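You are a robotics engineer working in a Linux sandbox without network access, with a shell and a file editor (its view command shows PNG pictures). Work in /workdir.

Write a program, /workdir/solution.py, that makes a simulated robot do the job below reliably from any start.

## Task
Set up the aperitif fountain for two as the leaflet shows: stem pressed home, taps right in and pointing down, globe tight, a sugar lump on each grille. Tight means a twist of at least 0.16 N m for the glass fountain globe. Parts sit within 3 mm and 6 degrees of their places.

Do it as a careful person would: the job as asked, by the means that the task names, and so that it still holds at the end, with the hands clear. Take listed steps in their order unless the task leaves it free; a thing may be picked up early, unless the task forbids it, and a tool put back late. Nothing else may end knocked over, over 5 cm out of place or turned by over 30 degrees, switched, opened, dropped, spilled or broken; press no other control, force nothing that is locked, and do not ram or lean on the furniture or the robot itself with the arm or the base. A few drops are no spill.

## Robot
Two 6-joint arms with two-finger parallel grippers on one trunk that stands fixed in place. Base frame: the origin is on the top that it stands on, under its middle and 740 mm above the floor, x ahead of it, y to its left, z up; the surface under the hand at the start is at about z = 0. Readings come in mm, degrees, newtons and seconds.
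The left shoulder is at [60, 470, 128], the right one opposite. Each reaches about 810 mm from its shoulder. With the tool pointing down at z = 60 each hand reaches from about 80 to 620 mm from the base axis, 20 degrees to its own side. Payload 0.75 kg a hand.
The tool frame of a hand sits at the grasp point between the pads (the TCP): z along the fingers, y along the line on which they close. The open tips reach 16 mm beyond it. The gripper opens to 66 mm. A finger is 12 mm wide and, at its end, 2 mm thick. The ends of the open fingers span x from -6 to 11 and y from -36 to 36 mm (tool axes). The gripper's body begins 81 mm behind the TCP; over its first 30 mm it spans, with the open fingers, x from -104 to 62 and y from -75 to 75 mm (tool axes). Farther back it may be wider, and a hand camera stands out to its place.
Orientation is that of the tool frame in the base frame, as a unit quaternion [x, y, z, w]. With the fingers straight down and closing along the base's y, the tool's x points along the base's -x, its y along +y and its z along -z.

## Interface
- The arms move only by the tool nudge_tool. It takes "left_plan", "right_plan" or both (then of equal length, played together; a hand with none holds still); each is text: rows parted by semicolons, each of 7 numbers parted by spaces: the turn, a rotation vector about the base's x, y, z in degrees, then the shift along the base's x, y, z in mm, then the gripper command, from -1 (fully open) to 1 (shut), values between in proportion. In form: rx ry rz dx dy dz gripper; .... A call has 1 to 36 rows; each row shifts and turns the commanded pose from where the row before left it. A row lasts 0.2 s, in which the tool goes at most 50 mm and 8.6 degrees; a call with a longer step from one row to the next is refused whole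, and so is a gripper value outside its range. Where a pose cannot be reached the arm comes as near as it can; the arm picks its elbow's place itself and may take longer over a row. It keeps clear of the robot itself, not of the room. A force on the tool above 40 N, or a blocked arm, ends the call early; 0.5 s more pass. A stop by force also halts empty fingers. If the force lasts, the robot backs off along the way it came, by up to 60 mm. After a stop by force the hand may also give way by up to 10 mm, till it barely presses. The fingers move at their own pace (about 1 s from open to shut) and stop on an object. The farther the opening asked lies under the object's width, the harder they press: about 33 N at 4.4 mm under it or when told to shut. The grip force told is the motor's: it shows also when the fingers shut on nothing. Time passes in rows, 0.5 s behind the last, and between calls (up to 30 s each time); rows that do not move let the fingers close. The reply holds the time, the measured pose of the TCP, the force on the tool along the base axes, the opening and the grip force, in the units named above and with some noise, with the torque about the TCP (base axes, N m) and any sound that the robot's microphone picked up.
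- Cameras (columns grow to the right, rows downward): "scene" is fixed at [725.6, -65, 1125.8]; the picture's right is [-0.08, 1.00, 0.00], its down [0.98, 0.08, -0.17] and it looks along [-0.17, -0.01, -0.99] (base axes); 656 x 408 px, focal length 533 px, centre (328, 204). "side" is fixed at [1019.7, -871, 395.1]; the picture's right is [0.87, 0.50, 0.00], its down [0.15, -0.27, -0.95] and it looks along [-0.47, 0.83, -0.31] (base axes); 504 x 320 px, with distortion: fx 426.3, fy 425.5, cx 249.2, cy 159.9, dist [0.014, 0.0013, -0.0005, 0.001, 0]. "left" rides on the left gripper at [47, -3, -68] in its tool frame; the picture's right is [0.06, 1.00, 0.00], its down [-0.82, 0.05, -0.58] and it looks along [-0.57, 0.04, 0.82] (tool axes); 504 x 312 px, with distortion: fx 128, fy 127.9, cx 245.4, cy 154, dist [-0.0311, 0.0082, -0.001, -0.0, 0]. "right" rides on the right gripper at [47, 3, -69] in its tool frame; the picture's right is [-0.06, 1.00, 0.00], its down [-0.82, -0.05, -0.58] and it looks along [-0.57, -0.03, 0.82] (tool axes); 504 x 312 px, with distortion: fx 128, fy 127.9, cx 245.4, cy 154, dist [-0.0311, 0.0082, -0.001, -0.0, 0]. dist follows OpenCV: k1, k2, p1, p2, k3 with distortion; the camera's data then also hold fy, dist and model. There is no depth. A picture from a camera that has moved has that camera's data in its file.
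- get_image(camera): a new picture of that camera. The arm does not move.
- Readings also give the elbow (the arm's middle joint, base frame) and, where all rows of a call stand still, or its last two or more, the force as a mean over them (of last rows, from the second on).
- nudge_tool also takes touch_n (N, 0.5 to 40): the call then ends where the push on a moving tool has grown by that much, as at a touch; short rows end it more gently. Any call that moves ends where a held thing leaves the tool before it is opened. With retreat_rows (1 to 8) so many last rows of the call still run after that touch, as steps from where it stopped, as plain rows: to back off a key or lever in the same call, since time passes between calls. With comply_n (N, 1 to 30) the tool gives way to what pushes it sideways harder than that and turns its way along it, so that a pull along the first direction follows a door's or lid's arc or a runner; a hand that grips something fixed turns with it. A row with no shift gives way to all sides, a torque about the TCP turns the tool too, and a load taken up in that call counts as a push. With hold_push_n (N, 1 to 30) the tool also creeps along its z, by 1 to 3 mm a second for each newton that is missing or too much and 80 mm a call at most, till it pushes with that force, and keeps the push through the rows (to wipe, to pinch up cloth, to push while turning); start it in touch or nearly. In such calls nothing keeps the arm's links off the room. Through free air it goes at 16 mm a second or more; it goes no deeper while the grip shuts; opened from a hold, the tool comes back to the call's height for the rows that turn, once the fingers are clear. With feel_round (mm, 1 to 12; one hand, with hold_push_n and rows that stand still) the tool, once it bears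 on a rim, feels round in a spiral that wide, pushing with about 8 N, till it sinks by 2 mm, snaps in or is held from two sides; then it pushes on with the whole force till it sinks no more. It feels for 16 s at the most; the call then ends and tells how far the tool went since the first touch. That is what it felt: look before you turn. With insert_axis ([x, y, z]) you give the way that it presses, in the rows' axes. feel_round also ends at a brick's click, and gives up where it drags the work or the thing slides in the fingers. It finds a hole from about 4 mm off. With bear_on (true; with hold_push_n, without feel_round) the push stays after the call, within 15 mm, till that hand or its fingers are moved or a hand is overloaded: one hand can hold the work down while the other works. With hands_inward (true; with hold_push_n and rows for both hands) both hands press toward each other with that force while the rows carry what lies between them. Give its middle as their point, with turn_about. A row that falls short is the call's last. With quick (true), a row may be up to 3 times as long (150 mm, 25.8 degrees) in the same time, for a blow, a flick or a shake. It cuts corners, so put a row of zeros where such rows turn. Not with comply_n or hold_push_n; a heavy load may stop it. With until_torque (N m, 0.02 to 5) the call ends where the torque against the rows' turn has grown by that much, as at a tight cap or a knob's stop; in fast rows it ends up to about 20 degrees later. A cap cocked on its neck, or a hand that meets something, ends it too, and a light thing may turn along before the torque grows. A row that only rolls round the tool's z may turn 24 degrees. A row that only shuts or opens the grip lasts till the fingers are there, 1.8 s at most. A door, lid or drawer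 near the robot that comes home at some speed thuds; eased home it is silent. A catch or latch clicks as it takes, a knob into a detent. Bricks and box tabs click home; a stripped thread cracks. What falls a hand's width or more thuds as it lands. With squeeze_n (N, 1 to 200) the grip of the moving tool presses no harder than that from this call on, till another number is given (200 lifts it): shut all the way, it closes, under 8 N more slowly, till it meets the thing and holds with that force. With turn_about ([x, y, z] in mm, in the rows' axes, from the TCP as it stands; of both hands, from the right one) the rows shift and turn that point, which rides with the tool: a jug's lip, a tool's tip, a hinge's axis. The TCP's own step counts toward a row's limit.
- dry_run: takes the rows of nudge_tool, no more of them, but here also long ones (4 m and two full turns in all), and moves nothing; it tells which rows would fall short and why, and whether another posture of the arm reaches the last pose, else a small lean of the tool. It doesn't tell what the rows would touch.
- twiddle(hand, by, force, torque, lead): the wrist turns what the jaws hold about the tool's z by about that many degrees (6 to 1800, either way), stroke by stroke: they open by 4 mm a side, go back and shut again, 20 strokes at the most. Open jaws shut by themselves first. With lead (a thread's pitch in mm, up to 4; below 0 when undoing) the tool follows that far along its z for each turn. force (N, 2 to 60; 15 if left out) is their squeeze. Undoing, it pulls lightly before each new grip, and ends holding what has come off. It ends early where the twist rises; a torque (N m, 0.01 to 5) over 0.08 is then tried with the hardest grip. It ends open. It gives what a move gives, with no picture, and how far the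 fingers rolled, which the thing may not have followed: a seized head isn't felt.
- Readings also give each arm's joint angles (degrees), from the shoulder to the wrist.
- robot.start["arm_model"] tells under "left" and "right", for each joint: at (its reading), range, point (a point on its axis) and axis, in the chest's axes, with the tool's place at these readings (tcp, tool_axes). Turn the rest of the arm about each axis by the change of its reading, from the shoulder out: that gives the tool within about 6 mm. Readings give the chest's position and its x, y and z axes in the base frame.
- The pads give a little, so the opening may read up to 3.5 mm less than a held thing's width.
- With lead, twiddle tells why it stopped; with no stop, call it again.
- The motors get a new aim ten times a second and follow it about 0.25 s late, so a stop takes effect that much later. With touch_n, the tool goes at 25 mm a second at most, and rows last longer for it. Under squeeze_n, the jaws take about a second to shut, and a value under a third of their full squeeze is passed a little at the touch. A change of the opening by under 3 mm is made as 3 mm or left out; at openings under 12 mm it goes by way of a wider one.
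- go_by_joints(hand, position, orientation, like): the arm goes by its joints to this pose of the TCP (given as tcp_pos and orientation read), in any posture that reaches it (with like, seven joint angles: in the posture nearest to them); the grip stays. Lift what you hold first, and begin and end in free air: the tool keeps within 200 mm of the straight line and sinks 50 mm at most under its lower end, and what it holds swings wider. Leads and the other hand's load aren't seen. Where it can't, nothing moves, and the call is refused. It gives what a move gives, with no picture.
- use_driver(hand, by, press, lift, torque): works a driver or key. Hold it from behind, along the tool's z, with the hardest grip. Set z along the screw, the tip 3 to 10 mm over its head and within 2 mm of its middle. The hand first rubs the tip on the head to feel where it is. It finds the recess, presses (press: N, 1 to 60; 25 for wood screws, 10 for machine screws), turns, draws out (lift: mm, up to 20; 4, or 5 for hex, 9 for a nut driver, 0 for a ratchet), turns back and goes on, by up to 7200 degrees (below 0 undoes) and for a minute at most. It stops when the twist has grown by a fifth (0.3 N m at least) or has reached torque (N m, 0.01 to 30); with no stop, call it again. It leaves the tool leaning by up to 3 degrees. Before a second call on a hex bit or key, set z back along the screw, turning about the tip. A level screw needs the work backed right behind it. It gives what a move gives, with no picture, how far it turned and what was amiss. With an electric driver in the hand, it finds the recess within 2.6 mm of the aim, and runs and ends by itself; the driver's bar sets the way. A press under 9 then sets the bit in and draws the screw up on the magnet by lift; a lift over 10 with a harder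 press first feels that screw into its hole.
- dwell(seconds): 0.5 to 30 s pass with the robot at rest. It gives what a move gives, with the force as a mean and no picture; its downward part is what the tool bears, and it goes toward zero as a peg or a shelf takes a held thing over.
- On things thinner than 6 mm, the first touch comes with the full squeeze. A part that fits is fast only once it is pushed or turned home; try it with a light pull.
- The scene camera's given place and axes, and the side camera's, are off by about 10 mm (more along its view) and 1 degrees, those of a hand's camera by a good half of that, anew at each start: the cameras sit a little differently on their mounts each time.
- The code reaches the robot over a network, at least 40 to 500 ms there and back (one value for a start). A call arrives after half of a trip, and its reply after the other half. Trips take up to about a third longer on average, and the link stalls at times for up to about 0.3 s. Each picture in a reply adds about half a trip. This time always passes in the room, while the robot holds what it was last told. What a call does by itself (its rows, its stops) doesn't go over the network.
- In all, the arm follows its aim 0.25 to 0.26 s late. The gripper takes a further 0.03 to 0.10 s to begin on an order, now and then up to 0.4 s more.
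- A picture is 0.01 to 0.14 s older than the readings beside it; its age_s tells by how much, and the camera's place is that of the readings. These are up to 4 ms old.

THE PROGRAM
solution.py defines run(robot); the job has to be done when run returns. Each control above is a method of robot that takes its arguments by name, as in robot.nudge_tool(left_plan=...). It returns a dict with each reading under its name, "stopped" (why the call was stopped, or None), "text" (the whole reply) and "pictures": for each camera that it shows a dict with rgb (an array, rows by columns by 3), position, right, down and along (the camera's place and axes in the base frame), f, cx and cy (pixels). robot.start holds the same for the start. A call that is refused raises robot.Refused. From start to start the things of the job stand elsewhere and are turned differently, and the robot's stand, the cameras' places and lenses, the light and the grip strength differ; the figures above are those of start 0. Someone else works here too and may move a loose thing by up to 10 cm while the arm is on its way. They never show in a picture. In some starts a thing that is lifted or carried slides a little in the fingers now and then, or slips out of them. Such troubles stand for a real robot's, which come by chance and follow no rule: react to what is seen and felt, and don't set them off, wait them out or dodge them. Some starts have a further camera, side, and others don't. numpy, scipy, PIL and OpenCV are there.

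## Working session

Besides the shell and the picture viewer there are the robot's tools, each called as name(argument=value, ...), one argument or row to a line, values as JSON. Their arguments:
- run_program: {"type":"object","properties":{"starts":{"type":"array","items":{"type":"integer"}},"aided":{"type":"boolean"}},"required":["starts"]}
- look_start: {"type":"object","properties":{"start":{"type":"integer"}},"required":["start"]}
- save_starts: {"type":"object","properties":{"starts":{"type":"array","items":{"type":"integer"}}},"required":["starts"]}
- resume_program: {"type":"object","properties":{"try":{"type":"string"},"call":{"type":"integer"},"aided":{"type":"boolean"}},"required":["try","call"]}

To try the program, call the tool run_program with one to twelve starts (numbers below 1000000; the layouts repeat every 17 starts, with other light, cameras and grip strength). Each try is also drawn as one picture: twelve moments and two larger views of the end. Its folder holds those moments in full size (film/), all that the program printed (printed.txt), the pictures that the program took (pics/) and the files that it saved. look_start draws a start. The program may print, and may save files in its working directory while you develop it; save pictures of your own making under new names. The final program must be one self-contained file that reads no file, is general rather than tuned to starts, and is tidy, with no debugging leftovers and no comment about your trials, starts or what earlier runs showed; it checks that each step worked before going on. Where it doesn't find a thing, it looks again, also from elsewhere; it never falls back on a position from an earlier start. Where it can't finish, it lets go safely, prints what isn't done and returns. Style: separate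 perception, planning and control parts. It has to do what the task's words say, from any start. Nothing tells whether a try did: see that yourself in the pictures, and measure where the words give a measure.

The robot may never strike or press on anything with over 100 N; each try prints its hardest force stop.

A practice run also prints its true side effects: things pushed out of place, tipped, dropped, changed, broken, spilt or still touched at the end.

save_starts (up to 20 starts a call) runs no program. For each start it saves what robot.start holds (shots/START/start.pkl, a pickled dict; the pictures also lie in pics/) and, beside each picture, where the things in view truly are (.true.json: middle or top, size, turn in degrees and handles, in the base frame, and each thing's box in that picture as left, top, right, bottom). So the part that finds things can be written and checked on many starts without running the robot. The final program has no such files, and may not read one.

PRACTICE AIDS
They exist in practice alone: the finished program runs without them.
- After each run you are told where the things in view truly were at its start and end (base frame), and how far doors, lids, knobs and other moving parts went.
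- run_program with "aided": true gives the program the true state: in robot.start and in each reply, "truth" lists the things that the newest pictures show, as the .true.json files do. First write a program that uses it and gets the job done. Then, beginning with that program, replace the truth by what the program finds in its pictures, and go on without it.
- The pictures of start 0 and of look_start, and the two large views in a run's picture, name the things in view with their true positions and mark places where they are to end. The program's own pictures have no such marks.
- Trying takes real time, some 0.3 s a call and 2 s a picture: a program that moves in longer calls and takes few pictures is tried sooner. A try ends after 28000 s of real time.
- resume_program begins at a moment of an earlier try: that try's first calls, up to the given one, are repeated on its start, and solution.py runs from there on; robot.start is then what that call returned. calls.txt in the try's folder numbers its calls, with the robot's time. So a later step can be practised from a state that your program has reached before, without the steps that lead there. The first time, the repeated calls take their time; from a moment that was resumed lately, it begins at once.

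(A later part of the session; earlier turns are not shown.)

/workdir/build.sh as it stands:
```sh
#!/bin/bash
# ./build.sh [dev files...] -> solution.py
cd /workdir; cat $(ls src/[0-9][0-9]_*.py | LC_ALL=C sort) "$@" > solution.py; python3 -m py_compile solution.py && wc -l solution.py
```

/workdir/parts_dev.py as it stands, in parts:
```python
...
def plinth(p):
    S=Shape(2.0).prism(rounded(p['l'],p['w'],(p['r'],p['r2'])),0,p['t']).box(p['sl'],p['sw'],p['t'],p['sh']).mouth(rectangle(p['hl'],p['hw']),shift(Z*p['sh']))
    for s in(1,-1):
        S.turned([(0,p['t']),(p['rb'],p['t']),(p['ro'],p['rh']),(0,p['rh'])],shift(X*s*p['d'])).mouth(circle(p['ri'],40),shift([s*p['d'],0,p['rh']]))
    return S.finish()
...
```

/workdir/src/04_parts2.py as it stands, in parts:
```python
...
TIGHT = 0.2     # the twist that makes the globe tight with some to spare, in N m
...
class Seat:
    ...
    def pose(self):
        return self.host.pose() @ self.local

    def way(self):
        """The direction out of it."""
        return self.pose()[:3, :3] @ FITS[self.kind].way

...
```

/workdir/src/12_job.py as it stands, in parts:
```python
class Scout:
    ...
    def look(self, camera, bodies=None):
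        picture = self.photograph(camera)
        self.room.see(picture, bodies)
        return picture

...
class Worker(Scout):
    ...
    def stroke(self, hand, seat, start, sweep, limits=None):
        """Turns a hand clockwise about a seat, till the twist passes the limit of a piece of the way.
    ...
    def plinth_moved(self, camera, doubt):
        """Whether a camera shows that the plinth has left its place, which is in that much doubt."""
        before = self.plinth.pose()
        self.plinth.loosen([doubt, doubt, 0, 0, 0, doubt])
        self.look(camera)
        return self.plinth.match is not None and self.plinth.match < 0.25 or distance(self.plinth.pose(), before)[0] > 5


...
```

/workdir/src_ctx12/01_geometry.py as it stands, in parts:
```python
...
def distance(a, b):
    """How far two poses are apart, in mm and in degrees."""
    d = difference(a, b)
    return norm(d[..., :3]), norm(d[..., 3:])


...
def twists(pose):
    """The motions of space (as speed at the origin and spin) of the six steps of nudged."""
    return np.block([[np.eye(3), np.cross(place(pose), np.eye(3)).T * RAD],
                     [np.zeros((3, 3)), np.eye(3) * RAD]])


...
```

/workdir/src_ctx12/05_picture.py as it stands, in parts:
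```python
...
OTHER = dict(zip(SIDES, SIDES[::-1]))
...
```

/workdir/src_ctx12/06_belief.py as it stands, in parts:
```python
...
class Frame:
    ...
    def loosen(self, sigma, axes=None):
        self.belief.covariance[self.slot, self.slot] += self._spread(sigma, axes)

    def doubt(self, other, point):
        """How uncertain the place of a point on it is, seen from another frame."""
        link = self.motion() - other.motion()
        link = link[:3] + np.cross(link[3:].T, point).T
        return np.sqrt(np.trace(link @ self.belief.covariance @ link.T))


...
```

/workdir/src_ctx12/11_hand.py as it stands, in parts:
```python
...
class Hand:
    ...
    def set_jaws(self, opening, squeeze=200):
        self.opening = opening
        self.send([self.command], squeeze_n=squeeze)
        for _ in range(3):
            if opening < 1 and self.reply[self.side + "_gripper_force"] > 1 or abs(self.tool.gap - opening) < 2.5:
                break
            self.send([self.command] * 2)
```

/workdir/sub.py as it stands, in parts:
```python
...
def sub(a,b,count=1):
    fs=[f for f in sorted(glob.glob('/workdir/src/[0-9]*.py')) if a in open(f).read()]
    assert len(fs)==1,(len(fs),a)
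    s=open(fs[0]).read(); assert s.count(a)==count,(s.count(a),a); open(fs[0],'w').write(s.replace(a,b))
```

```bash
cd /workdir && cat src/06_belief.py src/08_room.py
```

```text
class Belief:
    """The joint uncertainty of everything that is estimated: an extended Kalman filter."""

    SIZE = 180

    def __init__(self):
        self.error = np.zeros(self.SIZE)
        self.covariance = np.zeros((self.SIZE, self.SIZE))
        self.members = []

    def claim(self, member, sigma):
        first = self.members[-1].slot.stop if self.members else 0
        self.members.append(member)
        member.slot = slice(first, first + len(sigma))
        self.forget(member.slot, np.diag(np.square(sigma)))

    def forget(self, slot, covariance):
        self.covariance[slot], self.covariance[:, slot] = 0, 0
        self.covariance[slot, slot] = covariance

    def propose(self, link, information, pull):
        """Tries the error that best explains a measured motion; link takes errors to that motion."""
        cross = self.covariance @ link.T
        gain = np.linalg.inv(np.eye(len(link)) + information @ link @ cross)
        self.error = cross @ gain @ (pull + information @ link @ self.error)

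    def accept(self, link, information):
        cross = self.covariance @ link.T
        self.covariance -= cross @ np.linalg.solve(np.eye(len(link)) + information @ link @ cross, information) @ cross.T
        self.covariance = (self.covariance + self.covariance.T) / 2
        for member in self.members:
            member.absorb(self.error[member.slot])
        self.discard()

    def discard(self):
        self.error = np.zeros(self.SIZE)


class Frame:
    """A pose that is estimated, relative to a parent or to the room."""

    def __init__(self, belief, local, sigma, parent=None):
        self.belief, self.local, self.parent = belief, local, parent
        belief.claim(self, sigma)

    def absorb(self, error):
        self.local = nudged(self.local, error) if error.any() else self.local

    def pose(self):
        error = self.belief.error[self.slot]
        local = nudged(self.local, error) if error.any() else self.local
        return self.parent.pose() @ local if self.parent else local

    def motion(self):
        """The motion of space with which it moves for each error of the belief, as columns."""
        if not self.parent:
            columns, outer = np.zeros((6, self.belief.SIZE)), np.eye(4)
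        else:
            columns, outer = self.parent.motion(), self.parent.pose()
        columns[:, self.slot] += carried(outer) @ twists(self.local)
        return columns

    def _spread(self, sigma, axes):
        """The covariance of steps of that size in some axes, which are given in the room."""
        if axes is None:
            return np.diag(np.square(sigma))
        inner = inverse(self.parent.pose()) @ axes if self.parent else axes
        steps = np.linalg.solve(twists(self.local), carried(inner) @ twists(np.eye(4))) * sigma
        return steps @ steps.T

    def reset(self, parent, pose, sigma, axes=None):
        """Puts it at a pose in the room, from now on carried by that parent."""
        self.parent = parent
        self.local = inverse(parent.pose()) @ pose if parent else pose
        self.belief.forget(self.slot, self._spread(sigma, axes))

    def loosen(self, sigma, axes=None):
        self.belief.covariance[self.slot, self.slot] += self._spread(sigma, axes)

    def doubt(self, other, point):
        """How uncertain the place of a point on it is, seen from another frame."""
        link = self.motion() - other.motion()
        link = link[:3] + np.cross(link[3:].T, point).T
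        return np.sqrt(np.trace(link @ self.belief.covariance @ link.T))


class Linkage:
    """The true place of an arm's end: each joint is read with an offset, and the arm stands shifted."""

    def __init__(self, belief, arm):
        self.belief, self.arm = belief, arm
        self.values = np.zeros(9)
        self.joints, self.rest = np.zeros(6), np.eye(4)
        belief.claim(self, [0.7, 0.7, 0.7, 3, 3, 3, 9, 9, 5])

    @property
    def offsets(self):
        return (self.values + self.belief.error[self.slot])[:6]

    @property
    def stand(self):
        return shift((self.values + self.belief.error[self.slot])[6:])

    def absorb(self, error):
        self.values = self.values + error

    def read(self, joints, tcp):
        self.joints, self.rest = joints, inverse(self.arm.tcp(joints)) @ tcp

    def pose(self):
        return self.stand @ self.arm.tcp(self.joints + self.offsets) @ self.rest

    def motion(self):
        columns = np.zeros((6, self.belief.SIZE))
        columns[:, self.slot] = np.hstack([carried(self.stand) @ self.arm.joint_twists(self.joints + self.offsets),
                                           np.eye(6)[:, :3]])
        return columns


class Tool(Frame):
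    """The true TCP. It wanders a little about the end of its linkage as the arm moves."""

    WANDER = np.array([0.9, 0.9, 0.9, 0.2, 0.2, 0.2])
    OPEN = 66.0

    def __init__(self, belief, arm):
        super().__init__(belief, np.eye(4), self.WANDER, Linkage(belief, arm))
        self.gap = self.OPEN

    def read(self, joints, tcp, gap):
        kept = np.exp(-np.abs(joints - self.parent.joints).sum() / 60)
        self.local = nudged(np.eye(4), kept * difference(self.local, np.eye(4)))
        self.belief.covariance[self.slot] *= kept
        self.belief.covariance[:, self.slot] *= kept
        self.loosen(self.WANDER * np.sqrt(1 - kept ** 2))
        self.parent.read(joints, tcp)
        self.gap = gap

    def fingers(self):
        return [(shape, self.pose() @ shift(Y * side * self.gap / 2)) for side, shape in FINGERS.items()]


class Body(Frame):
    """A thing in the room."""

    def __init__(self, belief, kind, pose, sigma):
        super().__init__(belief, pose, sigma)
        self.kind, self.shape = kind, kind.shape
        self.known = True       # false while it has to be looked for
        self.match = None       # the share of its edges that the last picture showed where expected
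        self.inspected = False  # whether it has been seen from close by since it was last moved

    def middle(self):
        return apply(self.pose(), self.shape.middle)

    def seen(self):
        return (self.match or 0) > self.kind.least_match


def cross_entropy(score, size, spreads, count=300):
    """The best point of a score over standard normal variables, sought with ever sharper responses."""
    random = np.random.default_rng(0)
    mean, covariance = np.zeros(size), np.eye(size) * 1.5
    for spread in spreads:
        samples = random.multivariate_normal(mean, covariance, count)
        samples[0] = mean
        elite = samples[np.argsort(-score(samples, spread))[:count // 12]]
        mean, covariance = elite.mean(0), np.cov(elite.T) * 1.3 + np.eye(size) * 2e-4
    return mean


def sight(body, camera, picture, blockers):
    """Fits a body's edges in a picture and lets the belief learn from it if they match.

    Gives the share of the edges that match, or None if too little of the body is in view.
    """
    belief = body.belief
    picture.pose = camera.pose()
    edges = Edges(picture, body.shape, body.pose(), blockers)
    if edges.count < 14:
        return None
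    link = body.motion() - camera.motion()
    values, vectors = np.linalg.eigh(link @ belief.covariance @ link.T)
    root = vectors * np.sqrt(np.maximum(values, 1e-14))
    blur = np.sqrt(np.mean(np.square(edges.rows(body.pose()) @ root).sum(1)))
    if blur > 1.6:
        centre = shift(body.middle())
        steps = np.linalg.solve(twists(centre), root)
        thinned = slice(None, None, 1 + edges.count // 120)
        points, normals = apply(inverse(centre) @ body.pose(), edges.local[thinned]), edges.normals[thinned]

        def score(samples, spread):
            pixels = picture.pixels(apply(inverse(picture.pose) @ nudged(centre, samples @ steps.T), points))
            return edges.layer.respond(pixels, normals, spread).mean(1) - 0.003 * np.square(samples).sum(1)

        best = cross_entropy(score, 6, [s for s in (6, 6, 4, 4, 2, 2, 1, 1) if s < 1.3 * blur])
        belief.error = belief.covariance @ link.T @ np.linalg.lstsq(root.T, best, rcond=None)[0]
    for reach, width in ((5, 2.2), (3, 1.2), (2, 0.8))[int(blur < 0.8):]:
        picture.pose = camera.pose()
        edges = Edges(picture, body.shape, body.pose(), blockers)
        if edges.count < 10:
            belief.discard()
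            return None
        edges.search(reach)
        for _ in range(2):
            information, pull = edges.information(body.pose(), width)
            belief.propose(link, information, pull)
            picture.pose = camera.pose()
    match = edges.match(body.pose())
    surprise = norm(np.linalg.lstsq(root, link @ belief.error, rcond=None)[0])
    if match > body.kind.least_match and surprise < 6.5:
        belief.accept(link, information)
    else:
        belief.discard()
        match = min(match, body.kind.least_match)
    picture.pose = camera.pose()
    return match


ROUGHLY_FLAT = [30, 30, 0.1, 0.05, 0.05, 2]     # how unsure the first pose of a thing is that lies flat on the table


class Room:
    """What is known of the hands, the cameras and the things on the table."""

    def __init__(self, start):
        self.belief = Belief()
        self.tools = {side: Tool(self.belief, Arm(start, side)) for side in SIDES}
        self.cameras = {"scene": Frame(self.belief, camera_pose(start["pictures"]["scene"]), [10, 10, 16, 1, 1, 1])}
        for side, tool in self.tools.items():
            mount = inverse(read_tcp(start, side)) @ camera_pose(start["pictures"][side])
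            self.cameras[side] = Frame(self.belief, mount, [6, 6, 6, 0.5, 0.5, 0.5], tool)
        self.jaws = Body(self.belief, Kind("finger", FINGERS[1], "dark"), np.eye(4), np.zeros(6))
        self.bodies, self.clutter, self.front = [], [], None
        self.suspect = []   # balls round spots where something may lie that has not been made out
        self.read(start)

    def read(self, reply):
        for side, tool in self.tools.items():
            joints, tcp = np.delete(reply[side + "_joint angles"], 2), read_tcp(reply, side)
            finer = tool.parent.arm.nearest(tcp, joints)
            if np.abs(finer - joints).max() < 0.25:
                joints = (joints + finer) / 2
            tool.read(joints, tcp, reply[side + "_finger_gap"])

    def add(self, kind, pose, sigma):
        self.bodies.append(Body(self.belief, kind, pose, sigma))
        return self.bodies[-1]

    def arm_as_balls(self, side, at_tool):
        linkage = self.tools[side].parent
        centres, radii, _ = arm_balls(linkage.arm, linkage.joints + linkage.offsets, at_tool)
        return Balls(apply(linkage.stand, centres), radii), np.eye(4)

    def blockers(self, camera, but=None):
        """All that may hide something from a camera."""
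        found = [(body.shape, body.pose()) for body in self.bodies if body is not but and body.known and not body.shape.glassy]
        for side, tool in self.tools.items():
            found += tool.fingers() + ([] if side == camera else [self.arm_as_balls(side, GRIPPER_BALLS)])
        return found

    def calibrate_mount(self, picture):
        """Finds where a hand's camera sits, from the dark fingers in its picture."""
        tool, camera = self.tools[picture.camera], self.cameras[picture.camera]
        dark = 1 / (1 + np.exp((picture.rgb.max(2) - 85) / 10))
        for size, spreads in ((4, (8, 8, 5, 5, 3, 3, 2, 2)), (1.6, (3, 3, 2, 2))):
            picture.pose = camera.pose()
            seen = [(Edges(picture, shape, pose, spacing=5), pose) for shape, pose in tool.fingers()]
            points = np.vstack([apply(pose, edges.local[edges.contours]) for edges, pose in seen])
            normals = np.vstack([edges.normals[edges.contours] for edges, _ in seen])

            def score(samples, spread):
                pixels = picture.project(points - size * samples[:, None])
                inner, outer = (sample(blurred(dark, spread), pixels + normals * spread * s) for s in (-1.2, 1.2))
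                return (inner - outer).mean(1)

            camera.reset(tool, shift(size * cross_entropy(score, 3, spreads)) @ picture.pose, [1.5] * 3 + [0.45] * 3)
        matches = []
        for shape, pose in tool.fingers() * 2:
            self.jaws.shape = shape
            self.jaws.reset(tool, pose, [0.15] * 3 + [0.1] * 3)
            matches.append(sight(self.jaws, camera, picture, []) or 0)
        return min(matches[2:]) > self.jaws.kind.least_match

    def see(self, picture, bodies=None):
        """Learns from a picture, beginning with the largest things in it."""
        camera = self.cameras[picture.camera]
        picture.pose = camera.pose()

        def looming(body):
            return picture.focal[0] * body.shape.radius / norm(body.middle() - place(picture.pose))

        for body in sorted(bodies or self.bodies, key=lambda b: (b.kind not in FLAT, -looming(b))):
            body.match = None
            if body.known and body.kind is not LEAFLET and looming(body) > (9 if body.inspected else 13):
                body.match = sight(body, camera, picture, self.blockers(picture.camera, body))
            picture.matches[body] = body.match or 0

    def lay(self, body, pose, sigma):
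        """Notes that a thing lies on the table, where it is known as well as the nearest board is."""
        body.reset(self.landmark(place(pose)), pose, sigma, shift(apply(pose, body.shape.middle)))
        body.known = True

    def landmark(self, point):
        """The nearest board, or else the fixed camera."""
        return min(self.of_kind(*BOARDS), key=lambda board: norm(board.middle() - point), default=self.cameras["scene"])

    def under(self, point):
        """The spot on the ground under a point."""
        return point * [1, 1, 0] + Z * self.ground(point)

    def has_room(self, kind, pose):
        """Whether a thing can be at a pose without reaching into another that has been made out."""
        points = apply(pose, kind.balls[:, :3])
        return all(body.shape.clearance(apply(inverse(body.pose()), points)).min() > -6
                   for body in self.bodies if body.known and (body.inspected or body.kind is LEAFLET))

    def held_by(self, side):
        return next((body for body in self.bodies if body.parent is self.tools[side]), None)

    def of_kind(self, *kinds):
        return [body for body in self.bodies if body.kind in kinds]

    def ground(self, points):
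        """The height of the plinth, a board or the table under points."""
        heights = np.zeros(np.shape(points)[:-1])
        for body in self.of_kind(*FLAT):
            half, top = ((125, 60), SLAB) if body.kind is PLINTH else ((145, 135), BOARD_TOP)
            heights[np.all(np.abs(apply(inverse(body.pose()), points)[..., :2]) < half, -1)] = top
        return heights


class Finder:
    """Seeks things all over the table in one picture, leaving out what is accounted for."""

    def __init__(self, room, picture):
        self.room, self.picture = room, picture
        picture.pose = room.cameras[picture.camera].pose()
        arms = [room.arm_as_balls(side, gripper_balls(tool.gap)) for side, tool in room.tools.items() if side != picture.camera]
        self.hidden = picture.covered(arms, 9) | picture.covered(sum((tool.fingers() for tool in room.tools.values()), []), 4)
        self.views = [(picture, room.blockers(picture.camera))]

    def evidence(self, hue, hidden=-0.6, grounds=BOARDS):
        known = [(body.shape, body.pose()) for body in self.room.bodies if body.known and body.kind not in grounds]
        taken = self.picture.covered(known + self.room.clutter, 2)
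        return np.where(self.hidden, hidden, np.where(taken, -0.6, 2 * hue - 1))

    def table_front(self):
        """How far ahead the table reaches."""
        plain = from_above(self.picture, 1 - 2 * np.minimum(2 * self.picture.standout, 1), 0)[:, 40:-40].mean(1)
        return GRID[np.cumsum(plain * (GRID[:, 0, 0] > 450)).argmax(), 0, 0]

    def table_cells(self):
        return (GRID[..., 0] > 190) & (GRID[..., 0] < self.room.front + 10)

    def on_the_table(self, pose):
        """The pose flat on the table that looks like a given one."""
        return frame(self.picture.on_plane(self.picture.project(place(pose)), 0), Z, pose[:3, 0])

    def flat_things(self, kinds, count):
        """The kinds and poses of large flat things that look alike at first sight, as they do when turned round."""
        found = []
        for score, pose in likely_poses(kinds[0], self.picture, self.evidence(self.picture.hues[kinds[0].colour], 0), self.table_cells()):
            if score > 0.6 and len(found) < count:
                fits = [(kind, *polish(kind, pose @ turn(Z, angle), self.views)) for kind in kinds for angle in range(0, 360, 90)]
                kind, pose, *_ = max(fits, key=lambda fit: fit[-1])
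                found.append((kind, self.on_the_table(pose)))
        return found

    def moved(self, body):
        """The pose of a flat thing that may have been pushed over the table by a hand's width."""
        steps = np.arange(-108, 109, 4)
        blockers = [blocker for blocker in self.views[0][1] if norm(place(blocker[1]) - body.middle()) > 200]
        poses = body.pose() @ turn(Z, np.arange(-30, 31, 3))
        return self.on_the_table(best_fit(body.kind, poses, np.array(list(itertools.product(steps, steps, [0]))), [(self.picture, blockers)], 3)[0])

    def leaflet(self):
        """The pose of the leaflet, which stands between the arms and faces the work."""
        between_the_arms = (GRID[..., 0] < 330) & (np.abs(GRID[..., 1]) < 330)
        facing = [pose for pose in lying_poses(LEAFLET, 2) if pose[0, 0] > 0.8]
        evidence = self.evidence(self.picture.hues["pale"], 0)
        found = likely_poses(LEAFLET, self.picture, evidence, between_the_arms, facing, [200, 0, 130] - place(self.picture.pose))
        return self.on_the_table(polish(LEAFLET, found[0][1], self.views)[0]) if found else None

    def clutter(self):
        """Balls over all that is too large to be a part."""
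        unknown = (from_above(self.picture, self.evidence(self.picture.standout), 40) > 0) & (GRID[..., 0] < self.room.front - 40)
        cores = cv2.erode((unknown & self.table_cells()).astype(np.uint8), disc(62 / CELL), borderValue=0)
        spots = GRID[::8, ::8][(unknown & (cv2.dilate(cores, disc(100 / CELL)) > 0))[::8, ::8]]
        return [(Balls(np.vstack([spots + 25 * Z, spots + 70 * Z]), np.full(2 * len(spots), 28)), np.eye(4))] if len(spots) else []

    def part(self, kind, shunned=(), near=None):
        """The likeliest pose of a part, away from spots where it was sought in vain; None if none is likely."""
        allowed, line = self.table_cells(), -Z
        for spot in shunned:
            allowed &= norm((GRID - spot)[..., :2]) > 22
        if near is not None:
            allowed &= norm((GRID - near)[..., :2]) < 70 + kind.shape.radius
            line = near - place(self.picture.pose)
        hue, grounds = self.picture.hues[kind.colour], BOARDS
        if kind.colour != "pale" and (shunned or near is not None):
            plinth = self.picture.covered([(body.shape, body.pose()) for body in self.room.of_kind(PLINTH)], 2)
            hue, grounds = np.where(plinth, ramp(hue, 0.7, 1), hue), FLAT
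        likely = likely_poses(kind, self.picture, self.evidence(hue, grounds=grounds), allowed, line=line)
        best = (0, None)
        for score, pose in likely:
            if score > max(0.3, likely[0][0] - 0.15):
                pose, _, merit = fit_lying(kind, self.room.under(apply(pose, kind.shape.middle)), self.views, 3)
                best = max(best, ((score + merit / 2) * self.room.has_room(kind, pose), pose), key=lambda found: found[0])
        return best[1]
```

```bash
cd /workdir && cp -r src src_ctx13 && cat sub.py && python3 - <<'E'
from sub import sub
sub('''        The hand bears down on it, so that the plinth stays where it is. The first stroke is made with open fingers,
        to learn what the joints' friction adds to the twist.
''','''        The first stroke is made with open fingers, to learn what the joints' friction adds to the twist.
        The grip is light, so that the fountain does not rock, and the other hand's camera watches the plinth.
''')
sub('''        self.look(OTHER[side])
        free, turned = [], 0
''','''        shown = self.look(OTHER[side]).matches[self.plinth]
        free, turned = [], 0
''')
sub('''                hand.set_jaws(0, 22)
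                hand.push = -10 * Z
''','''                hand.set_jaws(0, 13 + max(0, turned - 1250) / 40)
''')
sub('''self.plinth_moved(OTHER[side], 5 if excess.max() > -TIGHT / 2 else 1) or tight''','''self.plinth_moved(OTHER[side], shown, 5 if excess.max() > -TIGHT / 2 else 1.5) or tight''')
sub('''    def plinth_moved(self, camera, doubt):
        """Whether a camera shows that the plinth has left its place, which is in that much doubt."""
        before = self.plinth.pose()
        self.plinth.loosen([doubt, doubt, 0, 0, 0, doubt])
        self.look(camera)
        return self.plinth.match is not None and self.plinth.match < 0.25 or distance(self.plinth.pose(), before)[0] > 5
''','''    def plinth_moved(self, camera, shown, doubt):
        """Whether the plinth has left its place, which is in some doubt, and where a camera has shown it that well."""
        before = self.plinth.pose()
        self.plinth.loosen([doubt, doubt, 0, 0, 0, doubt])
        return self.look(camera).matches[self.plinth] < 0.65 * shown or distance(self.plinth.pose(), before)[0] > 5
''')
sub('''        twists = []
        for first in range(1, len(arc) - 2, 3):''','''        twists, gap = [], hand.tool.gap
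        for first in range(1, len(arc) - 2, 3):''')
sub('''            if limits is not None and len(twists) > 1 and np.all(twists[-2:] > limits[len(twists) - 2:len(twists)]):
                break
''','''            if hand.tool.gap < gap - 2.5 or len(twists) > 1 and np.all(twists[-2:] > limits[len(twists) - 2:len(twists)]):
                break
''')
sub('''def stroke(self, hand, seat, start, sweep, limits=None):
        """Turns a hand clockwise about a seat, till the twist passes the limit of a piece of the way.
''','''def stroke(self, hand, seat, start, sweep, limits):
        """Turns a hand clockwise about a seat, till the twist passes the limit of a piece of the way or the grip slips.
''')
sub('''            self.stroke(hand, seat, hand.tool.pose(), min(sweep, 45))''','''            self.stroke(hand, seat, hand.tool.pose(), min(sweep, 45), np.full(5, np.inf))''')
sub('''tight = excess.min() > 0 and (seat''','''tight = np.sum(excess > 0) == 2 and (seat''')
E
grep -n "def screw" -A48 src/12_job.py; ./build.sh exp/common.py; cat tr.sh
```

```text
import glob
def sub(a,b,count=1):
    fs=[f for f in sorted(glob.glob('/workdir/src/[0-9]*.py')) if a in open(f).read()]
    assert len(fs)==1,(len(fs),a)
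    s=open(fs[0]).read(); assert s.count(a)==count,(s.count(a),a); open(fs[0],'w').write(s.replace(a,b))
392:    def screw(self, globe, seat):
393-        """Turns the globe down its stud, stroke by stroke, till it resists with more than the twist asked for.
394-
395-        The first stroke is made with open fingers, to learn what the joints' friction adds to the twist.
396-        The grip is light, so that the fountain does not rock, and the other hand's camera watches the plinth.
397-        """
398-        at, choices = seat.pose() @ shift(3 * Z), grips(GLOBE)
399-        plans = {side: plan_stroke(Space(self.room, side, [globe], alone=True), at, choices.poses, 0 * Z, choices.costs) for side in SIDES}
400-        side = max(SIDES, key=lambda side: plans[side][1])
401-        hand, (grip, sweep) = self.hands[side], plans[side]
402-        if sweep < 27:
403-            raise Trouble("no hand can turn the globe")
404-        self.park(OTHER[side])
405-        hand.opening = Tool.OPEN
406-        hand.travel(at @ grip @ shift(-BACK_OFF * Z))
407-        self.room.suspect.append(Space(self.room, side).swept(turn_about(place(at), Z, -np.arange(0, sweep + 1, 12)) @ at @ grip))
408-        with contextlib.suppress(Trouble):
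409-            self.view(OTHER[side], apply(at, 10 * Z), 150, [Z], keep_off=22, but=globe)
410-        self.room.suspect.clear()
411-        shown = self.look(OTHER[side]).matches[self.plinth]
412-        free, turned = [], 0
413-        while True:
414-            globe.loosen([0.2, 0.2, 1, 0.2, 0.2, 0])
415-            self.look(side)
416-            start = seat.pose() @ shift(Z * seat.height(globe)) @ grip
417-            hand.glide(start, 25)
418-            hand.settle(start, 1.5)
419-            if free:
420-                hand.set_jaws(0, 13 + max(0, turned - 1250) / 40)
421-            limits = np.quantile(free, 0.3, 0) + TIGHT if free else np.full(sweep // 9, np.inf)
422-            twists, way_back = self.stroke(hand, seat, start, sweep, limits)
423-            hand.set_jaws(Tool.OPEN)
424-            turned += 9 * len(twists) * bool(free)
425-            excess = (twists - limits[:len(twists)])[-2:]
426-            tight = np.sum(excess > 0) == 2 and (seat.height(globe) < 2 or turned > 1000)
427-            if self.plinth_moved(OTHER[side], shown, 5 if excess.max() > -TIGHT / 2 else 1.5) or tight or turned > 2200:
428-                break
429-            free += [twists] * (len(twists) == len(limits))
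430-            hand.follow(way_back, 30)
431-        hand.back_off()
432-        if not tight:
433-            raise Trouble("the globe did not get tight")
434-
435-    def plinth_moved(self, camera, shown, doubt):
436-        """Whether the plinth has left its place, which is in some doubt, and where a camera has shown it that well."""
437-        before = self.plinth.pose()
438-        self.plinth.loosen([doubt, doubt, 0, 0, 0, doubt])
439-        return self.look(camera).matches[self.plinth] < 0.65 * shown or distance(self.plinth.pose(), before)[0] > 5
440-
2895 solution.py
#!/bin/bash
# ./tr.sh RUN START [width] : short trace
grep -v "^    glide\|^  look\|^    travel\|^    settle\|^    jaws\|^== check\|^survey" /workdir/runs/$1_start$2/trace.txt | grep -v "stops so far\|^  File\|^    [~^a-z]*[~^]" | sed 's/  */ /g; s/\.0\([],]\)/\1/g; s/\.00 / /g' | cut -c1-${3:-170}
```

```bash
cd /workdir && python3 - <<'E'
from sub import sub
sub('''        shown = self.look(OTHER[side]).matches[self.plinth]
        free, turned = [], 0
''','''        self.look(OTHER[side])
        free, shown, turned = [], [], 0
''')
sub('''self.plinth_moved(OTHER[side], shown, 5''','''self.plinth_moved(OTHER[side], shown, 5''')
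sub('''        """Whether the plinth has left its place, which is in some doubt, and where a camera has shown it that well."""
''','''        """Whether the plinth has left its place, which is in some doubt; shown lists how well a camera has shown it there."""
''')
sub('''        return self.look(camera).matches[self.plinth] < 0.65 * shown or distance(self.plinth.pose(), before)[0] > 5
''','''        shown.append(self.look(camera).matches[self.plinth])
        return shown[-1] < 0.65 * shown[0] or distance(self.plinth.pose(), before)[0] > 5
''')
E
./build.sh exp/common.py
```

```text
2896 solution.py
```

run_program(
  starts=[8,13,14,15],
  aided=true,
)

```text
start 8: the program ran to its end; ended at 2070 s after 983 calls; force stops 0; side effects: none; picture: runs/034_start8/film.png
truly, at the start (base frame, mm): marble fountain plinth middle [538.0, 87.0, 19.0], turned 1.0 degrees; aperitif glass middle [635.0, -301.0, 49.0], turned 1.0 degrees; sugar grille middle [609.0, -212.0, 16.0], turned 86.0 degrees; sugar lump middle [562.0, -372.0, 9.0], turned -12.0 degrees; brass fountain tap middle [540.0, -199.0, 28.0], turned -94.0 degrees; black tap key middle [517.0, -274.0, 23.0], turned 72.0 degrees; aperitif glass middle [588.0, 304.0, 49.0], turned -179.0 degrees; sugar grille middle [633.0, 487.0, 15.0], turned 77.0 degrees; sugar lump middle [596.0, 564.0, 13.0], turned 142.0 degrees; brass fountain tap middle [500.0, 408.0, 18.0], turned 134.0 degrees; black tap key middle [569.0, 440.0, 23.0], turned 144.0 degrees; fountain stem middle [377.0, 389.0, 19.0], turned 112.0 degrees; glass fountain globe middle [415.0, -146.0, 60.0], turned -145.0 degrees; aperitif fountain leaflet middle [183.0, 102.0, 133.0], turned 86.0 degrees; board with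 fountain globe middle [514.0, -205.0, 15.0], turned 86.0 degrees; board with fountain stem middle [512.0, 390.0, 15.0], turned 104.0 degrees
truly, at the end (base frame, mm): marble fountain plinth middle [462.0, 76.0, 19.0], turned 28.0 degrees; aperitif glass middle [400.0, 44.0, 61.0], turned -14.0 degrees; sugar grille middle [401.0, 43.0, 103.0], turned 80.0 degrees; sugar lump middle [401.0, 44.0, 110.0], turned -152.0 degrees; brass fountain tap middle [424.0, 56.0, 159.0], turned -152.0 degrees; black tap key middle [399.0, 43.0, 176.0], turned 20.0 degrees; aperitif glass middle [523.0, 109.0, 61.0], turned 74.0 degrees; sugar grille middle [523.0, 108.0, 103.0], turned -15.0 degrees; sugar lump middle [523.0, 108.0, 110.0], turned 28.0 degrees; brass fountain tap middle [499.0, 96.0, 159.0], turned 29.0 degrees; black tap key middle [524.0, 109.0, 176.0], turned 28.0 degrees; fountain stem middle [462.0, 76.0, 104.0], turned 28.0 degrees; glass fountain globe middle [460.0, 75.0, 228.0], turned -161.0 degrees; aperitif fountain leaflet middle [183.0, 102.0, 133.0], turned 86.0 degrees; board with fountain globe middle [515.0, -205.0, 15.0], turned 86.0 degrees; board with fountain stem middle [512.0, 390.0, 15.0], turned 104.0 degrees
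Trouble: the key is not where it was.
Trouble: the key is not where it was.
Trouble: the key is not where it was.

start 13: the program ran to its end; ended at 1803 s after 905 calls; force stops 0; side effects: none; picture: runs/034_start13/film.png
truly, at the start (base frame, mm): marble fountain plinth middle [510.0, -16.0, 19.0], turned -20.0 degrees; aperitif glass middle [609.0, -187.0, 49.0], turned 37.0 degrees; sugar grille middle [580.0, -386.0, 16.0], turned 88.0 degrees; sugar lump middle [579.0, -456.0, 13.0], turned -102.0 degrees; brass fountain tap middle [515.0, -300.0, 28.0], turned -88.0 degrees; black tap key middle [512.0, -180.0, 23.0], turned 101.0 degrees; aperitif glass middle [514.0, 201.0, 49.0], turned 10.0 degrees; sugar grille middle [645.0, 339.0, 13.0], turned -164.0 degrees; sugar lump middle [585.0, 464.0, 12.0], turned -32.0 degrees; brass fountain tap middle [567.0, 397.0, 18.0], turned -160.0 degrees; black tap key middle [478.0, 388.0, 23.0], turned -63.0 degrees; fountain stem middle [401.0, 262.0, 20.0], turned 125.0 degrees; glass fountain globe middle [410.0, -265.0, 60.0], turned 64.0 degrees; aperitif fountain leaflet middle [184.0, 106.0, 133.0], turned 91.0 degrees; board with fountain globe middle [490.0, -309.0, 15.0], turned 92.0 degrees; board with fountain stem middle [506.0, 295.0, 15.0], turned 101.0 degrees
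truly, at the end (base frame, mm): marble fountain plinth middle [453.0, -20.0, 19.0], turned -50.0 degrees; aperitif glass middle [499.0, -74.0, 61.0], turned 119.0 degrees; sugar grille middle [498.0, -74.0, 103.0], turned 113.0 degrees; sugar lump middle [498.0, -74.0, 110.0], turned 131.0 degrees; brass fountain tap middle [481.0, -52.0, 159.0], turned -49.0 degrees; black tap key middle [499.0, -74.0, 176.0], turned 131.0 degrees; aperitif glass middle [408.0, 33.0, 61.0], turned -25.0 degrees; sugar grille middle [409.0, 33.0, 103.0], turned 78.0 degrees; sugar lump middle [409.0, 34.0, 110.0], turned -50.0 degrees; brass fountain tap middle [426.0, 12.0, 159.0], turned 130.0 degrees; black tap key middle [408.0, 34.0, 176.0], turned -49.0 degrees; fountain stem middle [453.0, -20.0, 104.0], turned -49.0 degrees; glass fountain globe middle [452.0, -20.0, 228.0], turned -178.0 degrees; striped t-shirt middle [326.0, -576.0, 31.0], its own corners (two of the hem, then the upper outer ends) [[292.0, -548.0, 2.0], [350.0, -559.0, 1.0], [412.0, -544.0, 1.0], [278.0, -613.0, 1.0]], the middle of its top edge [391.0, -595.0, 20.0], 20% lying open; board with fountain globe middle [491.0, -309.0, 15.0], turned 91.0 degrees; board with fountain stem middle [506.0, 295.0, 15.0], turned 101.0 degrees
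Trouble: the fingers did not get hold of the sugar lump as planned.
The fountain is set up.

start 14: the program ran to its end; ended at 1805 s after 904 calls; force stops 0; side effects: none; picture: runs/034_start14/film.png
truly, at the start (base frame, mm): marble fountain plinth middle [545.0, 4.0, 19.0], turned -135.0 degrees; aperitif glass middle [555.0, -186.0, 49.0], turned 76.0 degrees; sugar grille middle [658.0, -357.0, 14.0], turned 88.0 degrees; sugar lump middle [574.0, -441.0, 14.0], turned -130.0 degrees; brass fountain tap middle [538.0, -322.0, 24.0], turned 99.0 degrees; black tap key middle [633.0, -437.0, 23.0], turned -8.0 degrees; aperitif glass middle [549.0, 213.0, 49.0], turned 33.0 degrees; sugar grille middle [609.0, 299.0, 16.0], turned -66.0 degrees; sugar lump middle [617.0, 447.0, 14.0], turned 96.0 degrees; brass fountain tap middle [509.0, 306.0, 18.0], turned 167.0 degrees; black tap key middle [524.0, 385.0, 23.0], turned -52.0 degrees; fountain stem middle [391.0, 283.0, 23.0], turned -134.0 degrees; glass fountain globe middle [414.0, -226.0, 60.0], turned -42.0 degrees; aperitif fountain leaflet middle [184.0, 92.0, 133.0], turned 90.0 degrees; board with fountain globe middle [519.0, -304.0, 15.0], turned 84.0 degrees; board with fountain stem middle [486.0, 329.0, 15.0], turned 87.0 degrees
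truly, at the end (base frame, mm): marble fountain plinth middle [508.0, 21.0, 19.0], turned -105.0 degrees; aperitif glass middle [490.0, -46.0, 61.0], turned 17.0 degrees; sugar grille middle [490.0, -46.0, 103.0], turned 114.0 degrees; sugar lump middle [490.0, -47.0, 110.0], turned -105.0 degrees; brass fountain tap middle [497.0, -20.0, 159.0], turned -105.0 degrees; black tap key middle [490.0, -47.0, 176.0], turned -109.0 degrees; aperitif glass middle [526.0, 88.0, 61.0], turned -69.0 degrees; sugar grille middle [526.0, 88.0, 103.0], turned -76.0 degrees; sugar lump middle [526.0, 89.0, 110.0], turned 77.0 degrees; brass fountain tap middle [520.0, 61.0, 159.0], turned 73.0 degrees; black tap key middle [528.0, 89.0, 176.0], turned -93.0 degrees; fountain stem middle [508.0, 21.0, 104.0], turned 75.0 degrees; glass fountain globe middle [510.0, 21.0, 228.0], turned 21.0 degrees; striped t-shirt middle [326.0, -576.0, 31.0], its own corners (two of the hem, then the upper outer ends) [[292.0, -548.0, 2.0], [350.0, -559.0, 1.0], [412.0, -544.0, 1.0], [278.0, -613.0, 1.0]], the middle of its top edge [391.0, -595.0, 19.0], 20% lying open; board with fountain stem middle [486.0, 329.0, 15.0], turned 87.0 degrees; board with fountain globe middle [519.0, -304.0, 15.0], turned 84.0 degrees
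The fountain is set up.

start 15: the program ran to its end; ended at 2143 s after 932 calls; force stops 0; side effects: none; picture: runs/034_start15/film.png
truly, at the start (base frame, mm): marble fountain plinth middle [472.0, -13.0, 19.0], turned 94.0 degrees; aperitif glass middle [603.0, -165.0, 49.0], turned -145.0 degrees; sugar grille middle [640.0, -300.0, 16.0], turned -87.0 degrees; sugar lump middle [588.0, -363.0, 14.0], turned -151.0 degrees; brass fountain tap middle [491.0, -190.0, 18.0], turned -137.0 degrees; black tap key middle [613.0, -408.0, 23.0], turned -122.0 degrees; aperitif glass middle [505.0, 313.0, 49.0], turned 174.0 degrees; sugar grille middle [604.0, 344.0, 16.0], turned 9.0 degrees; sugar lump middle [602.0, 459.0, 14.0], turned -114.0 degrees; brass fountain tap middle [459.0, 384.0, 18.0], turned -25.0 degrees; black tap key middle [651.0, 398.0, 23.0], turned -1.0 degrees; fountain stem middle [422.0, 212.0, 20.0], turned 45.0 degrees; glass fountain globe middle [447.0, -303.0, 60.0], turned 90.0 degrees; aperitif fountain leaflet middle [189.0, -91.0, 133.0], turned 84.0 degrees; board with fountain stem middle [531.0, 327.0, 15.0], turned 90.0 degrees; board with fountain globe middle [512.0, -305.0, 15.0], turned 90.0 degrees
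truly, at the end (base frame, mm): marble fountain plinth middle [471.0, -14.0, 19.0], turned 92.0 degrees; aperitif glass middle [475.0, -83.0, 61.0], turned -51.0 degrees; sugar grille middle [474.0, -84.0, 103.0], turned 32.0 degrees; sugar lump middle [474.0, -84.0, 110.0], turned -87.0 degrees; brass fountain tap middle [472.0, -56.0, 159.0], turned -90.0 degrees; black tap key middle [471.0, -84.0, 176.0], turned -87.0 degrees; aperitif glass middle [469.0, 56.0, 61.0], turned 43.0 degrees; sugar grille middle [468.0, 56.0, 103.0], turned -124.0 degrees; sugar lump middle [467.0, 56.0, 110.0], turned 93.0 degrees; brass fountain tap middle [470.0, 28.0, 159.0], turned 92.0 degrees; black tap key middle [469.0, 57.0, 176.0], turned -88.0 degrees; fountain stem middle [471.0, -14.0, 104.0], turned 91.0 degrees; glass fountain globe middle [471.0, -15.0, 228.0], turned -99.0 degrees; striped t-shirt middle [326.0, -576.0, 31.0], its own corners (two of the hem, then the upper outer ends) [[292.0, -548.0, 2.0], [350.0, -559.0, 1.0], [412.0, -544.0, 1.0], [278.0, -613.0, 1.0]], the middle of its top edge [391.0, -595.0, 19.0], 20% lying open; board with fountain globe middle [512.0, -305.0, 15.0], turned 90.0 degrees; board with fountain stem middle [531.0, 327.0, 15.0], turned 90.0 degrees
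The fountain is set up.
```

```bash
cd /workdir; ./tr.sh 034 8 200 | grep -n "key\|REVIEW\|!!!!\|stroke\|globe" | tail -60
```

```text
45: fit 182 key True 0.53 [569, 440, 23] 144 0 est [569.43 446.48 21.37] 142.44 1.58
88: fit 340 key True 0.55 [569, 440, 23] 144 0 est [569.58 446.57 21.83] 145.39 3.53
91: fit 345 globe True 0.45 [415, -146, 60] -145 0 est [ 423.24 -141.91 60.22] -0.73 0.17
92: fit 345 key False None [517, -274, 23] 72 0 est [ 525.57 -269.15 21.86] 76.75 4.15
127: fit 519 key False None [517, -273, 23] 63 0 est [ 525.82 -269.06 21.8 ] 76.76 4.14
129: fit 523 key False None [517, -273, 23] 63 0 est [ 532. -275.93 15.9 ] 37.03 105.00
131: fit 530 key True 0.49 [569, 440, 23] 144 0 est [567.97 445.57 21.87] 143.32 3.31
133: fit 535 key False None [517, -273, 23] 63 0 est [ 526.21 -268.98 22.25] 69.84 5.15
135: fit 539 key True 0.38 [517, -273, 23] 63 0 est [ 527.11 -270.51 21.8 ] 65.46 1.17
136:choose key left cost 0.36 width 27.40 tilt 50.40 xup -0.77
137:lifted 550 key [ 0.2 -0.1 0.1 -0.1 -0.4 -0.3] 0.53 [570, 439, 67] 143 0 est [570.82 445.19 66.34] 144.65 1.85
150:CONFIRM 612 key True [-0.1 -0.1 0.9 -0.1 -1. -1.1] [524, 110, 176] 28 2 plinth [462, 76, 19] 28.00
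151:choose key right cost 1.29 width 14 tilt 39.82 xup -0.64
152:lifted 622 key [-1.1 -0.6 -4. 0.5 -3.3 -4.6] 0.34 [518, -269, 67] 65 2 est [ 525.42 -270.73 70.72] -111.27 2.13
160:CONFIRM 663 key True [ 0.1 0.2 0. 0.6 1.9 -1.7] [399, 43, 176] 20 2 plinth [462, 76, 19] 28.00
161:REVIEW 669 stem[-0.1 -0.1 -0. -0.1 -0.3 0.1] glass[-0.2 0.1 0.5 -0.5 -0.7 -0.8] glass[-0.3 -0.8 0.8 -0.3 0.2 -0.5] grille[-1. 0.6 0.2 1.5 1.6 -2.7] grille[ 1. 0.9 0.2 2. -0.5 1.1] lump[-1.1 -0.8 -0.3 
163: fit 673 globe True 0.43 [415, -146, 60] -145 0 est [ 423.99 -141.63 59.3 ] -0.58 0.86
164:choose globe right cost 0.07 width 56 tilt 70.41 xup 0.94
165:lifted 683 globe [-0.7 0.3 0.6 -0.2 -0.1 0.1] 0.63 [414, -146, 101] -145 1 est [ 423.19 -142.53 102. ] 104.40 0.72
173:stroke 703 [0.13 0.15] gap 54 h 4.62 [460, 75, 234] -161 [462, 76, 19] 28.00
174:CONFIRM 708 globe False [ 0.1 -0. 5.4 -0.3 -0. 0.1] [460, 76, 233] -179 0 plinth [462, 76, 19] 28.00
175:stroke 728 [0.06 0.07 0.07 0.04 0.1 0.02 0.03 0.08 0.1 0.06 0.08 0.13 0.09] gap 65.90 h 6.15 [460, 76, 233] -179 [462, 76, 19] 28.00
176:stroke 749 [0.12 0.11 0.11 0.07 0.09 0.07 0.07 0.07 0.07 0.15 0.12 0.12 0.08] gap 54.40 h 5.01 [460, 76, 233] -180 [462, 76, 19] 28.00
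177:stroke 770 [0.14 0.15 0.08 0.12 0.08 0.05 0.11 0.11 0.11 0.13 0.03 0.15 0.1 ] gap 54.80 h 4.48 [462, 77, 233] 64 [462, 76, 19] 28.00
178:stroke 792 [0.15 0.16 0.1 0.08 0.11 0. 0.09 0.1 0.12 0.15 0.13 0.12 0.1 ] gap 55.10 h 4.12 [463, 75, 232] -54 [462, 76, 19] 28.00
179:stroke 813 [0.14 0.14 0.13 0.09 0.09 0.04 0.06 0.1 0.13 0.13 0.14 0.12 0.15] gap 55.10 h 4.10 [460, 75, 232] -145 [462, 76, 19] 28.00
180:stroke 836 [0.14 0.13 0.13 0.09 0.08 0.02 0.08 0.11 0.11 0.13 0.14 0.14 0.12] gap 55.90 h 3.75 [461, 77, 231] 99 [462, 76, 19] 28.00
181:stroke 857 [0.18 0.14 0.11 0.11 0.09 0.04 0.11 0.11 0.11 0.14 0.14 0.15 0.09] gap 55.10 h 2.59 [463, 75, 231] -16 [462, 76, 19] 28.00
182:stroke 878 [0.13 0.13 0.11 0.15 0.07 0.04 0.05 0.08 0.14 0.13 0.15 0.13 0.16] gap 54 h 3.09 [461, 74, 230] -128 [462, 76, 19] 28.00
183:stroke 899 [0.11 0.09 0.12 0.11 0.08 0.03 0.09 0.1 0.12 0.14 0.12 0.15 0.13] gap 54 h 1.64 [461, 77, 230] 119 [462, 76, 19] 28.00
184:stroke 920 [0.12 0.17 0.11 0.13 0.11 0.04 0.1 0.09 0.13 0.14 0.14 0.11 0.15] gap 54.80 h 1.13 [463, 76, 229] 6 [462, 76, 19] 28.00
185:stroke 939 [0.1 0.09 0.12 0.22 0.21 0.21 0.36 0.53] gap 54.40 h 0.56 [461, 74, 229] -107 [462, 76, 19] 28.00
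186:CONFIRM 954 key False [ 0.2 0. -0.2 0.5 -0.2 -5.4] [399, 43, 176] 20 2 plinth [462, 76, 19] 28.00
187:REVIEW 954 stem[ 0.2 0.4 -0.1 0.1 -0.3 0.1] glass[ 0.3 0.2 0.7 -0.6 -0.7 -1. ] glass[ 0. 0.6 1. -0.8 -0.1 -0.4] grille[-0.3 1.6 0.1 2.4 -0.3 -2.6] grille[ 1.2 0.5 0.8 0.9 -1.6 1. ] lump[-0.7 0.4 -0.4 
188:!!!! Trouble: the key is not where it was.
189:CONFIRM 967 key False [ 0. 0. 0.6 0.6 0.4 -7.1] [399, 43, 176] 20 2 plinth [462, 76, 19] 28.00
190:!!!! Trouble: the key is not where it was.
191:CONFIRM 980 key False [ 0. 0.2 0.5 0.5 -0.1 -7. ] [399, 43, 176] 20 2 plinth [462, 76, 19] 28.00
192:!!!! Trouble: the key is not where it was.
202:<run_path>.Trouble: the key is not where it was
```

```bash
cd /workdir && ./tr.sh 034 14 260 | grep -n "key\|REVIEW\|!!!!\|stroke\|globe" | tail -40
```

```text
42: fit 150 key True 0.50 [633, -437, 23] -8 0 est [ 622.73 -442.45 23.12] 175.25 7.35
65: fit 234 key True 0.46 [633, -437, 23] -8 0 est [ 625.15 -440.37 21.75] 169.70 5.43
91: fit 335 key True 0.56 [524, 385, 23] -52 0 est [524.9 382.65 22.16] 128.95 0.83
118: fit 461 key True 0.52 [633, -437, 23] -8 0 est [ 624.34 -441.85 22.22] -8.45 3.65
120: fit 466 key True 0.42 [524, 385, 23] -52 0 est [524.99 382.39 22.32] 124.51 4.33
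121:choose key right cost 0.36 width 27.40 tilt 60.29 xup -0.87
122:lifted 477 key [ 0. -0.9 -0.5 0.4 0.8 0.2] 0.59 [634, -436, 68] -9 0 est [ 626.27 -437.96 66.51] -7.89 6.90
130:CONFIRM 515 key True [-0.3 -0.2 0.4 -1. 0.4 -4.1] [490, -47, 176] -106 2 plinth [508, 21, 19] -105.00
131:choose key left cost 1.11 width 27.40 tilt 40.02 xup -0.64
132:lifted 527 key [ 0. -0.4 1.4 2.9 0.8 0.1] 0.49 [525, 384, 68] -52 0 est [526.63 382.73 67.28] 124.90 0.46
140:CONFIRM 559 key True [ 0.1 0. 0.9 0.3 -0.6 1.9] [529, 89, 176] -103 2 plinth [508, 21, 19] -105.00
142:REVIEW 569 stem[-0.2 -0.6 0.3 0.1 0.2 -0.2] glass[ 0. -0. 0.6 0.4 -0.2 0.2] glass[-0.8 0.4 -0.1 1. 0.9 0.2] grille[-0.2 -1.5 0.4 -1.4 0.8 -0.1] grille[ 1. -0.5 0.7 0.5 1. -1.8] lump[ 0.3 -0.2 0.2 0.3 -0.5 0.1] lump[-0.1 -0.7 0.3 0.3 0.4 2.2] tap[-0.4 1.6 -0. 0
143: fit 575 globe True 0.56 [414, -226, 60] -42 0 est [ 405.92 -226.41 59.71] 1.66 0.37
144:choose globe right cost 0 width 56 tilt 70.14 xup 0.94
145:lifted 584 globe [ 0.4 -0. 1.3 -0.5 -0.2 0. ] 0.76 [413, -226, 102] -42 0 est [ 404.93 -225.71 102.34] 121.90 0.37
153:stroke 611 [0.07 0.17 0.14] gap 53.80 h 5.13 [509, 22, 234] 48 [508, 21, 19] -105.00
154:CONFIRM 616 globe False [ 0.3 0.9 7.4 -1.9 2.2 -0.7] [511, 19, 236] 34 3 plinth [508, 21, 19] -105.00
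155:stroke 633 [0.1 0.07 0.05 0.02 0. 0.06 0.04 0.06] gap 65.80 h 5.02 [509, 21, 234] 35 [508, 21, 19] -105.00
156:stroke 649 [0.12 0.16 0.1 0.07 0.07 0.12 0.11 0.08] gap 54.10 h 4.90 [509, 21, 234] 36 [508, 21, 19] -105.00
157:stroke 664 [0.15 0.11 0.11 0.06 0.08 0.12 0.13 0.1 ] gap 55.60 h 4.67 [509, 20, 233] -35 [508, 21, 19] -105.00
158:stroke 679 [0.13 0.12 0.1 0.04 0.09 0.08 0.09 0.09] gap 54.60 h 4.55 [508, 19, 233] -108 [508, 21, 19] -105.00
159:stroke 694 [0.1 0.15 0.09 0.04 0.05 0.08 0.14 0.12] gap 54.90 h 4.32 [507, 21, 233] 179 [508, 21, 19] -105.00
160:stroke 709 [0.13 0.16 0.11 0.02 0.04 0.08 0.16 0.11] gap 55.40 h 4.04 [508, 22, 232] 106 [508, 21, 19] -105.00
161:stroke 726 [0.12 0.07 0.09 0.04 0.09 0.08 0.12 0.08] gap 54.10 h 3.73 [509, 22, 232] 33 [508, 21, 19] -105.00
162:stroke 742 [0.1 0.14 0.1 0.04 0.05 0.13 0.12 0.13] gap 55.60 h 3.40 [509, 20, 232] -39 [508, 21, 19] -105.00
163:stroke 760 [0.11 0.12 0.07 0.04 0.07 0.13 0.12 0.08] gap 54.10 h 3.14 [508, 19, 231] -111 [508, 21, 19] -105.00
164:stroke 777 [0.14 0.09 0.08 0.04 0.04 0.1 0.05 0.14] gap 54.90 h 2.83 [507, 21, 231] 177 [508, 21, 19] -105.00
165:stroke 793 [0.13 0.09 0.08 0.06 0.05 0.07 0.07 0.09] gap 55.10 h 2.57 [508, 22, 230] 106 [508, 21, 19] -105.00
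166:stroke 808 [0.09 0.12 0.1 0.08 0.08 0.06 0.1 0.07] gap 54.10 h 2.19 [509, 22, 230] 33 [508, 21, 19] -105.00
167:stroke 825 [0.12 0.11 0.1 0.02 0.07 0.08 0.07 0.09] gap 55.90 h 1.91 [509, 20, 230] -38 [508, 21, 19] -105.00
168:stroke 840 [0.11 0.12 0.1 0.05 0.1 0.13 0.1 0.1 ] gap 55.10 h 1.63 [508, 19, 229] -104 [508, 21, 19] -105.00
169:stroke 855 [0.12 0.11 0.09 0. 0.04 0.08 0.14 0.12] gap 54.10 h 1.36 [507, 21, 229] -175 [508, 21, 19] -105.00
170:stroke 874 [0.12 0.12 0.09 0.03 0.05 0.05 0.1 0.18] gap 55.40 h 0.94 [508, 22, 229] 113 [508, 21, 19] -105.00
171:stroke 887 [0.24 0.42 0.5 ] gap 55.40 h 0.61 [509, 22, 228] 44 [508, 21, 19] -105.00
172:CONFIRM 900 key True [-0.1 0.1 1.2 0. 0.4 -0.3] [528, 89, 176] -93 2 plinth [508, 21, 19] -105.00
173:REVIEW 900 stem[-0.2 -0.4 0.3 0.1 0.2 -0. ] glass[-1. 0.5 1.1 0.9 0.6 0.3] glass[ 0.4 1.6 -0.8 3. -0.3 -0.5] grille[-0.2 -0.3 0.7 0.9 -0.2 -1.3] grille[ 1. -0.5 0.4 -0. -0.2 -1.6] lump[-0.4 0.1 0.2 0.9 0.2 1. ] lump[-0.5 -0.1 0.2 1.9 -0.5 2.3] tap[-0.2 0.9 0.1
174:!!!! The fountain is set up.
```

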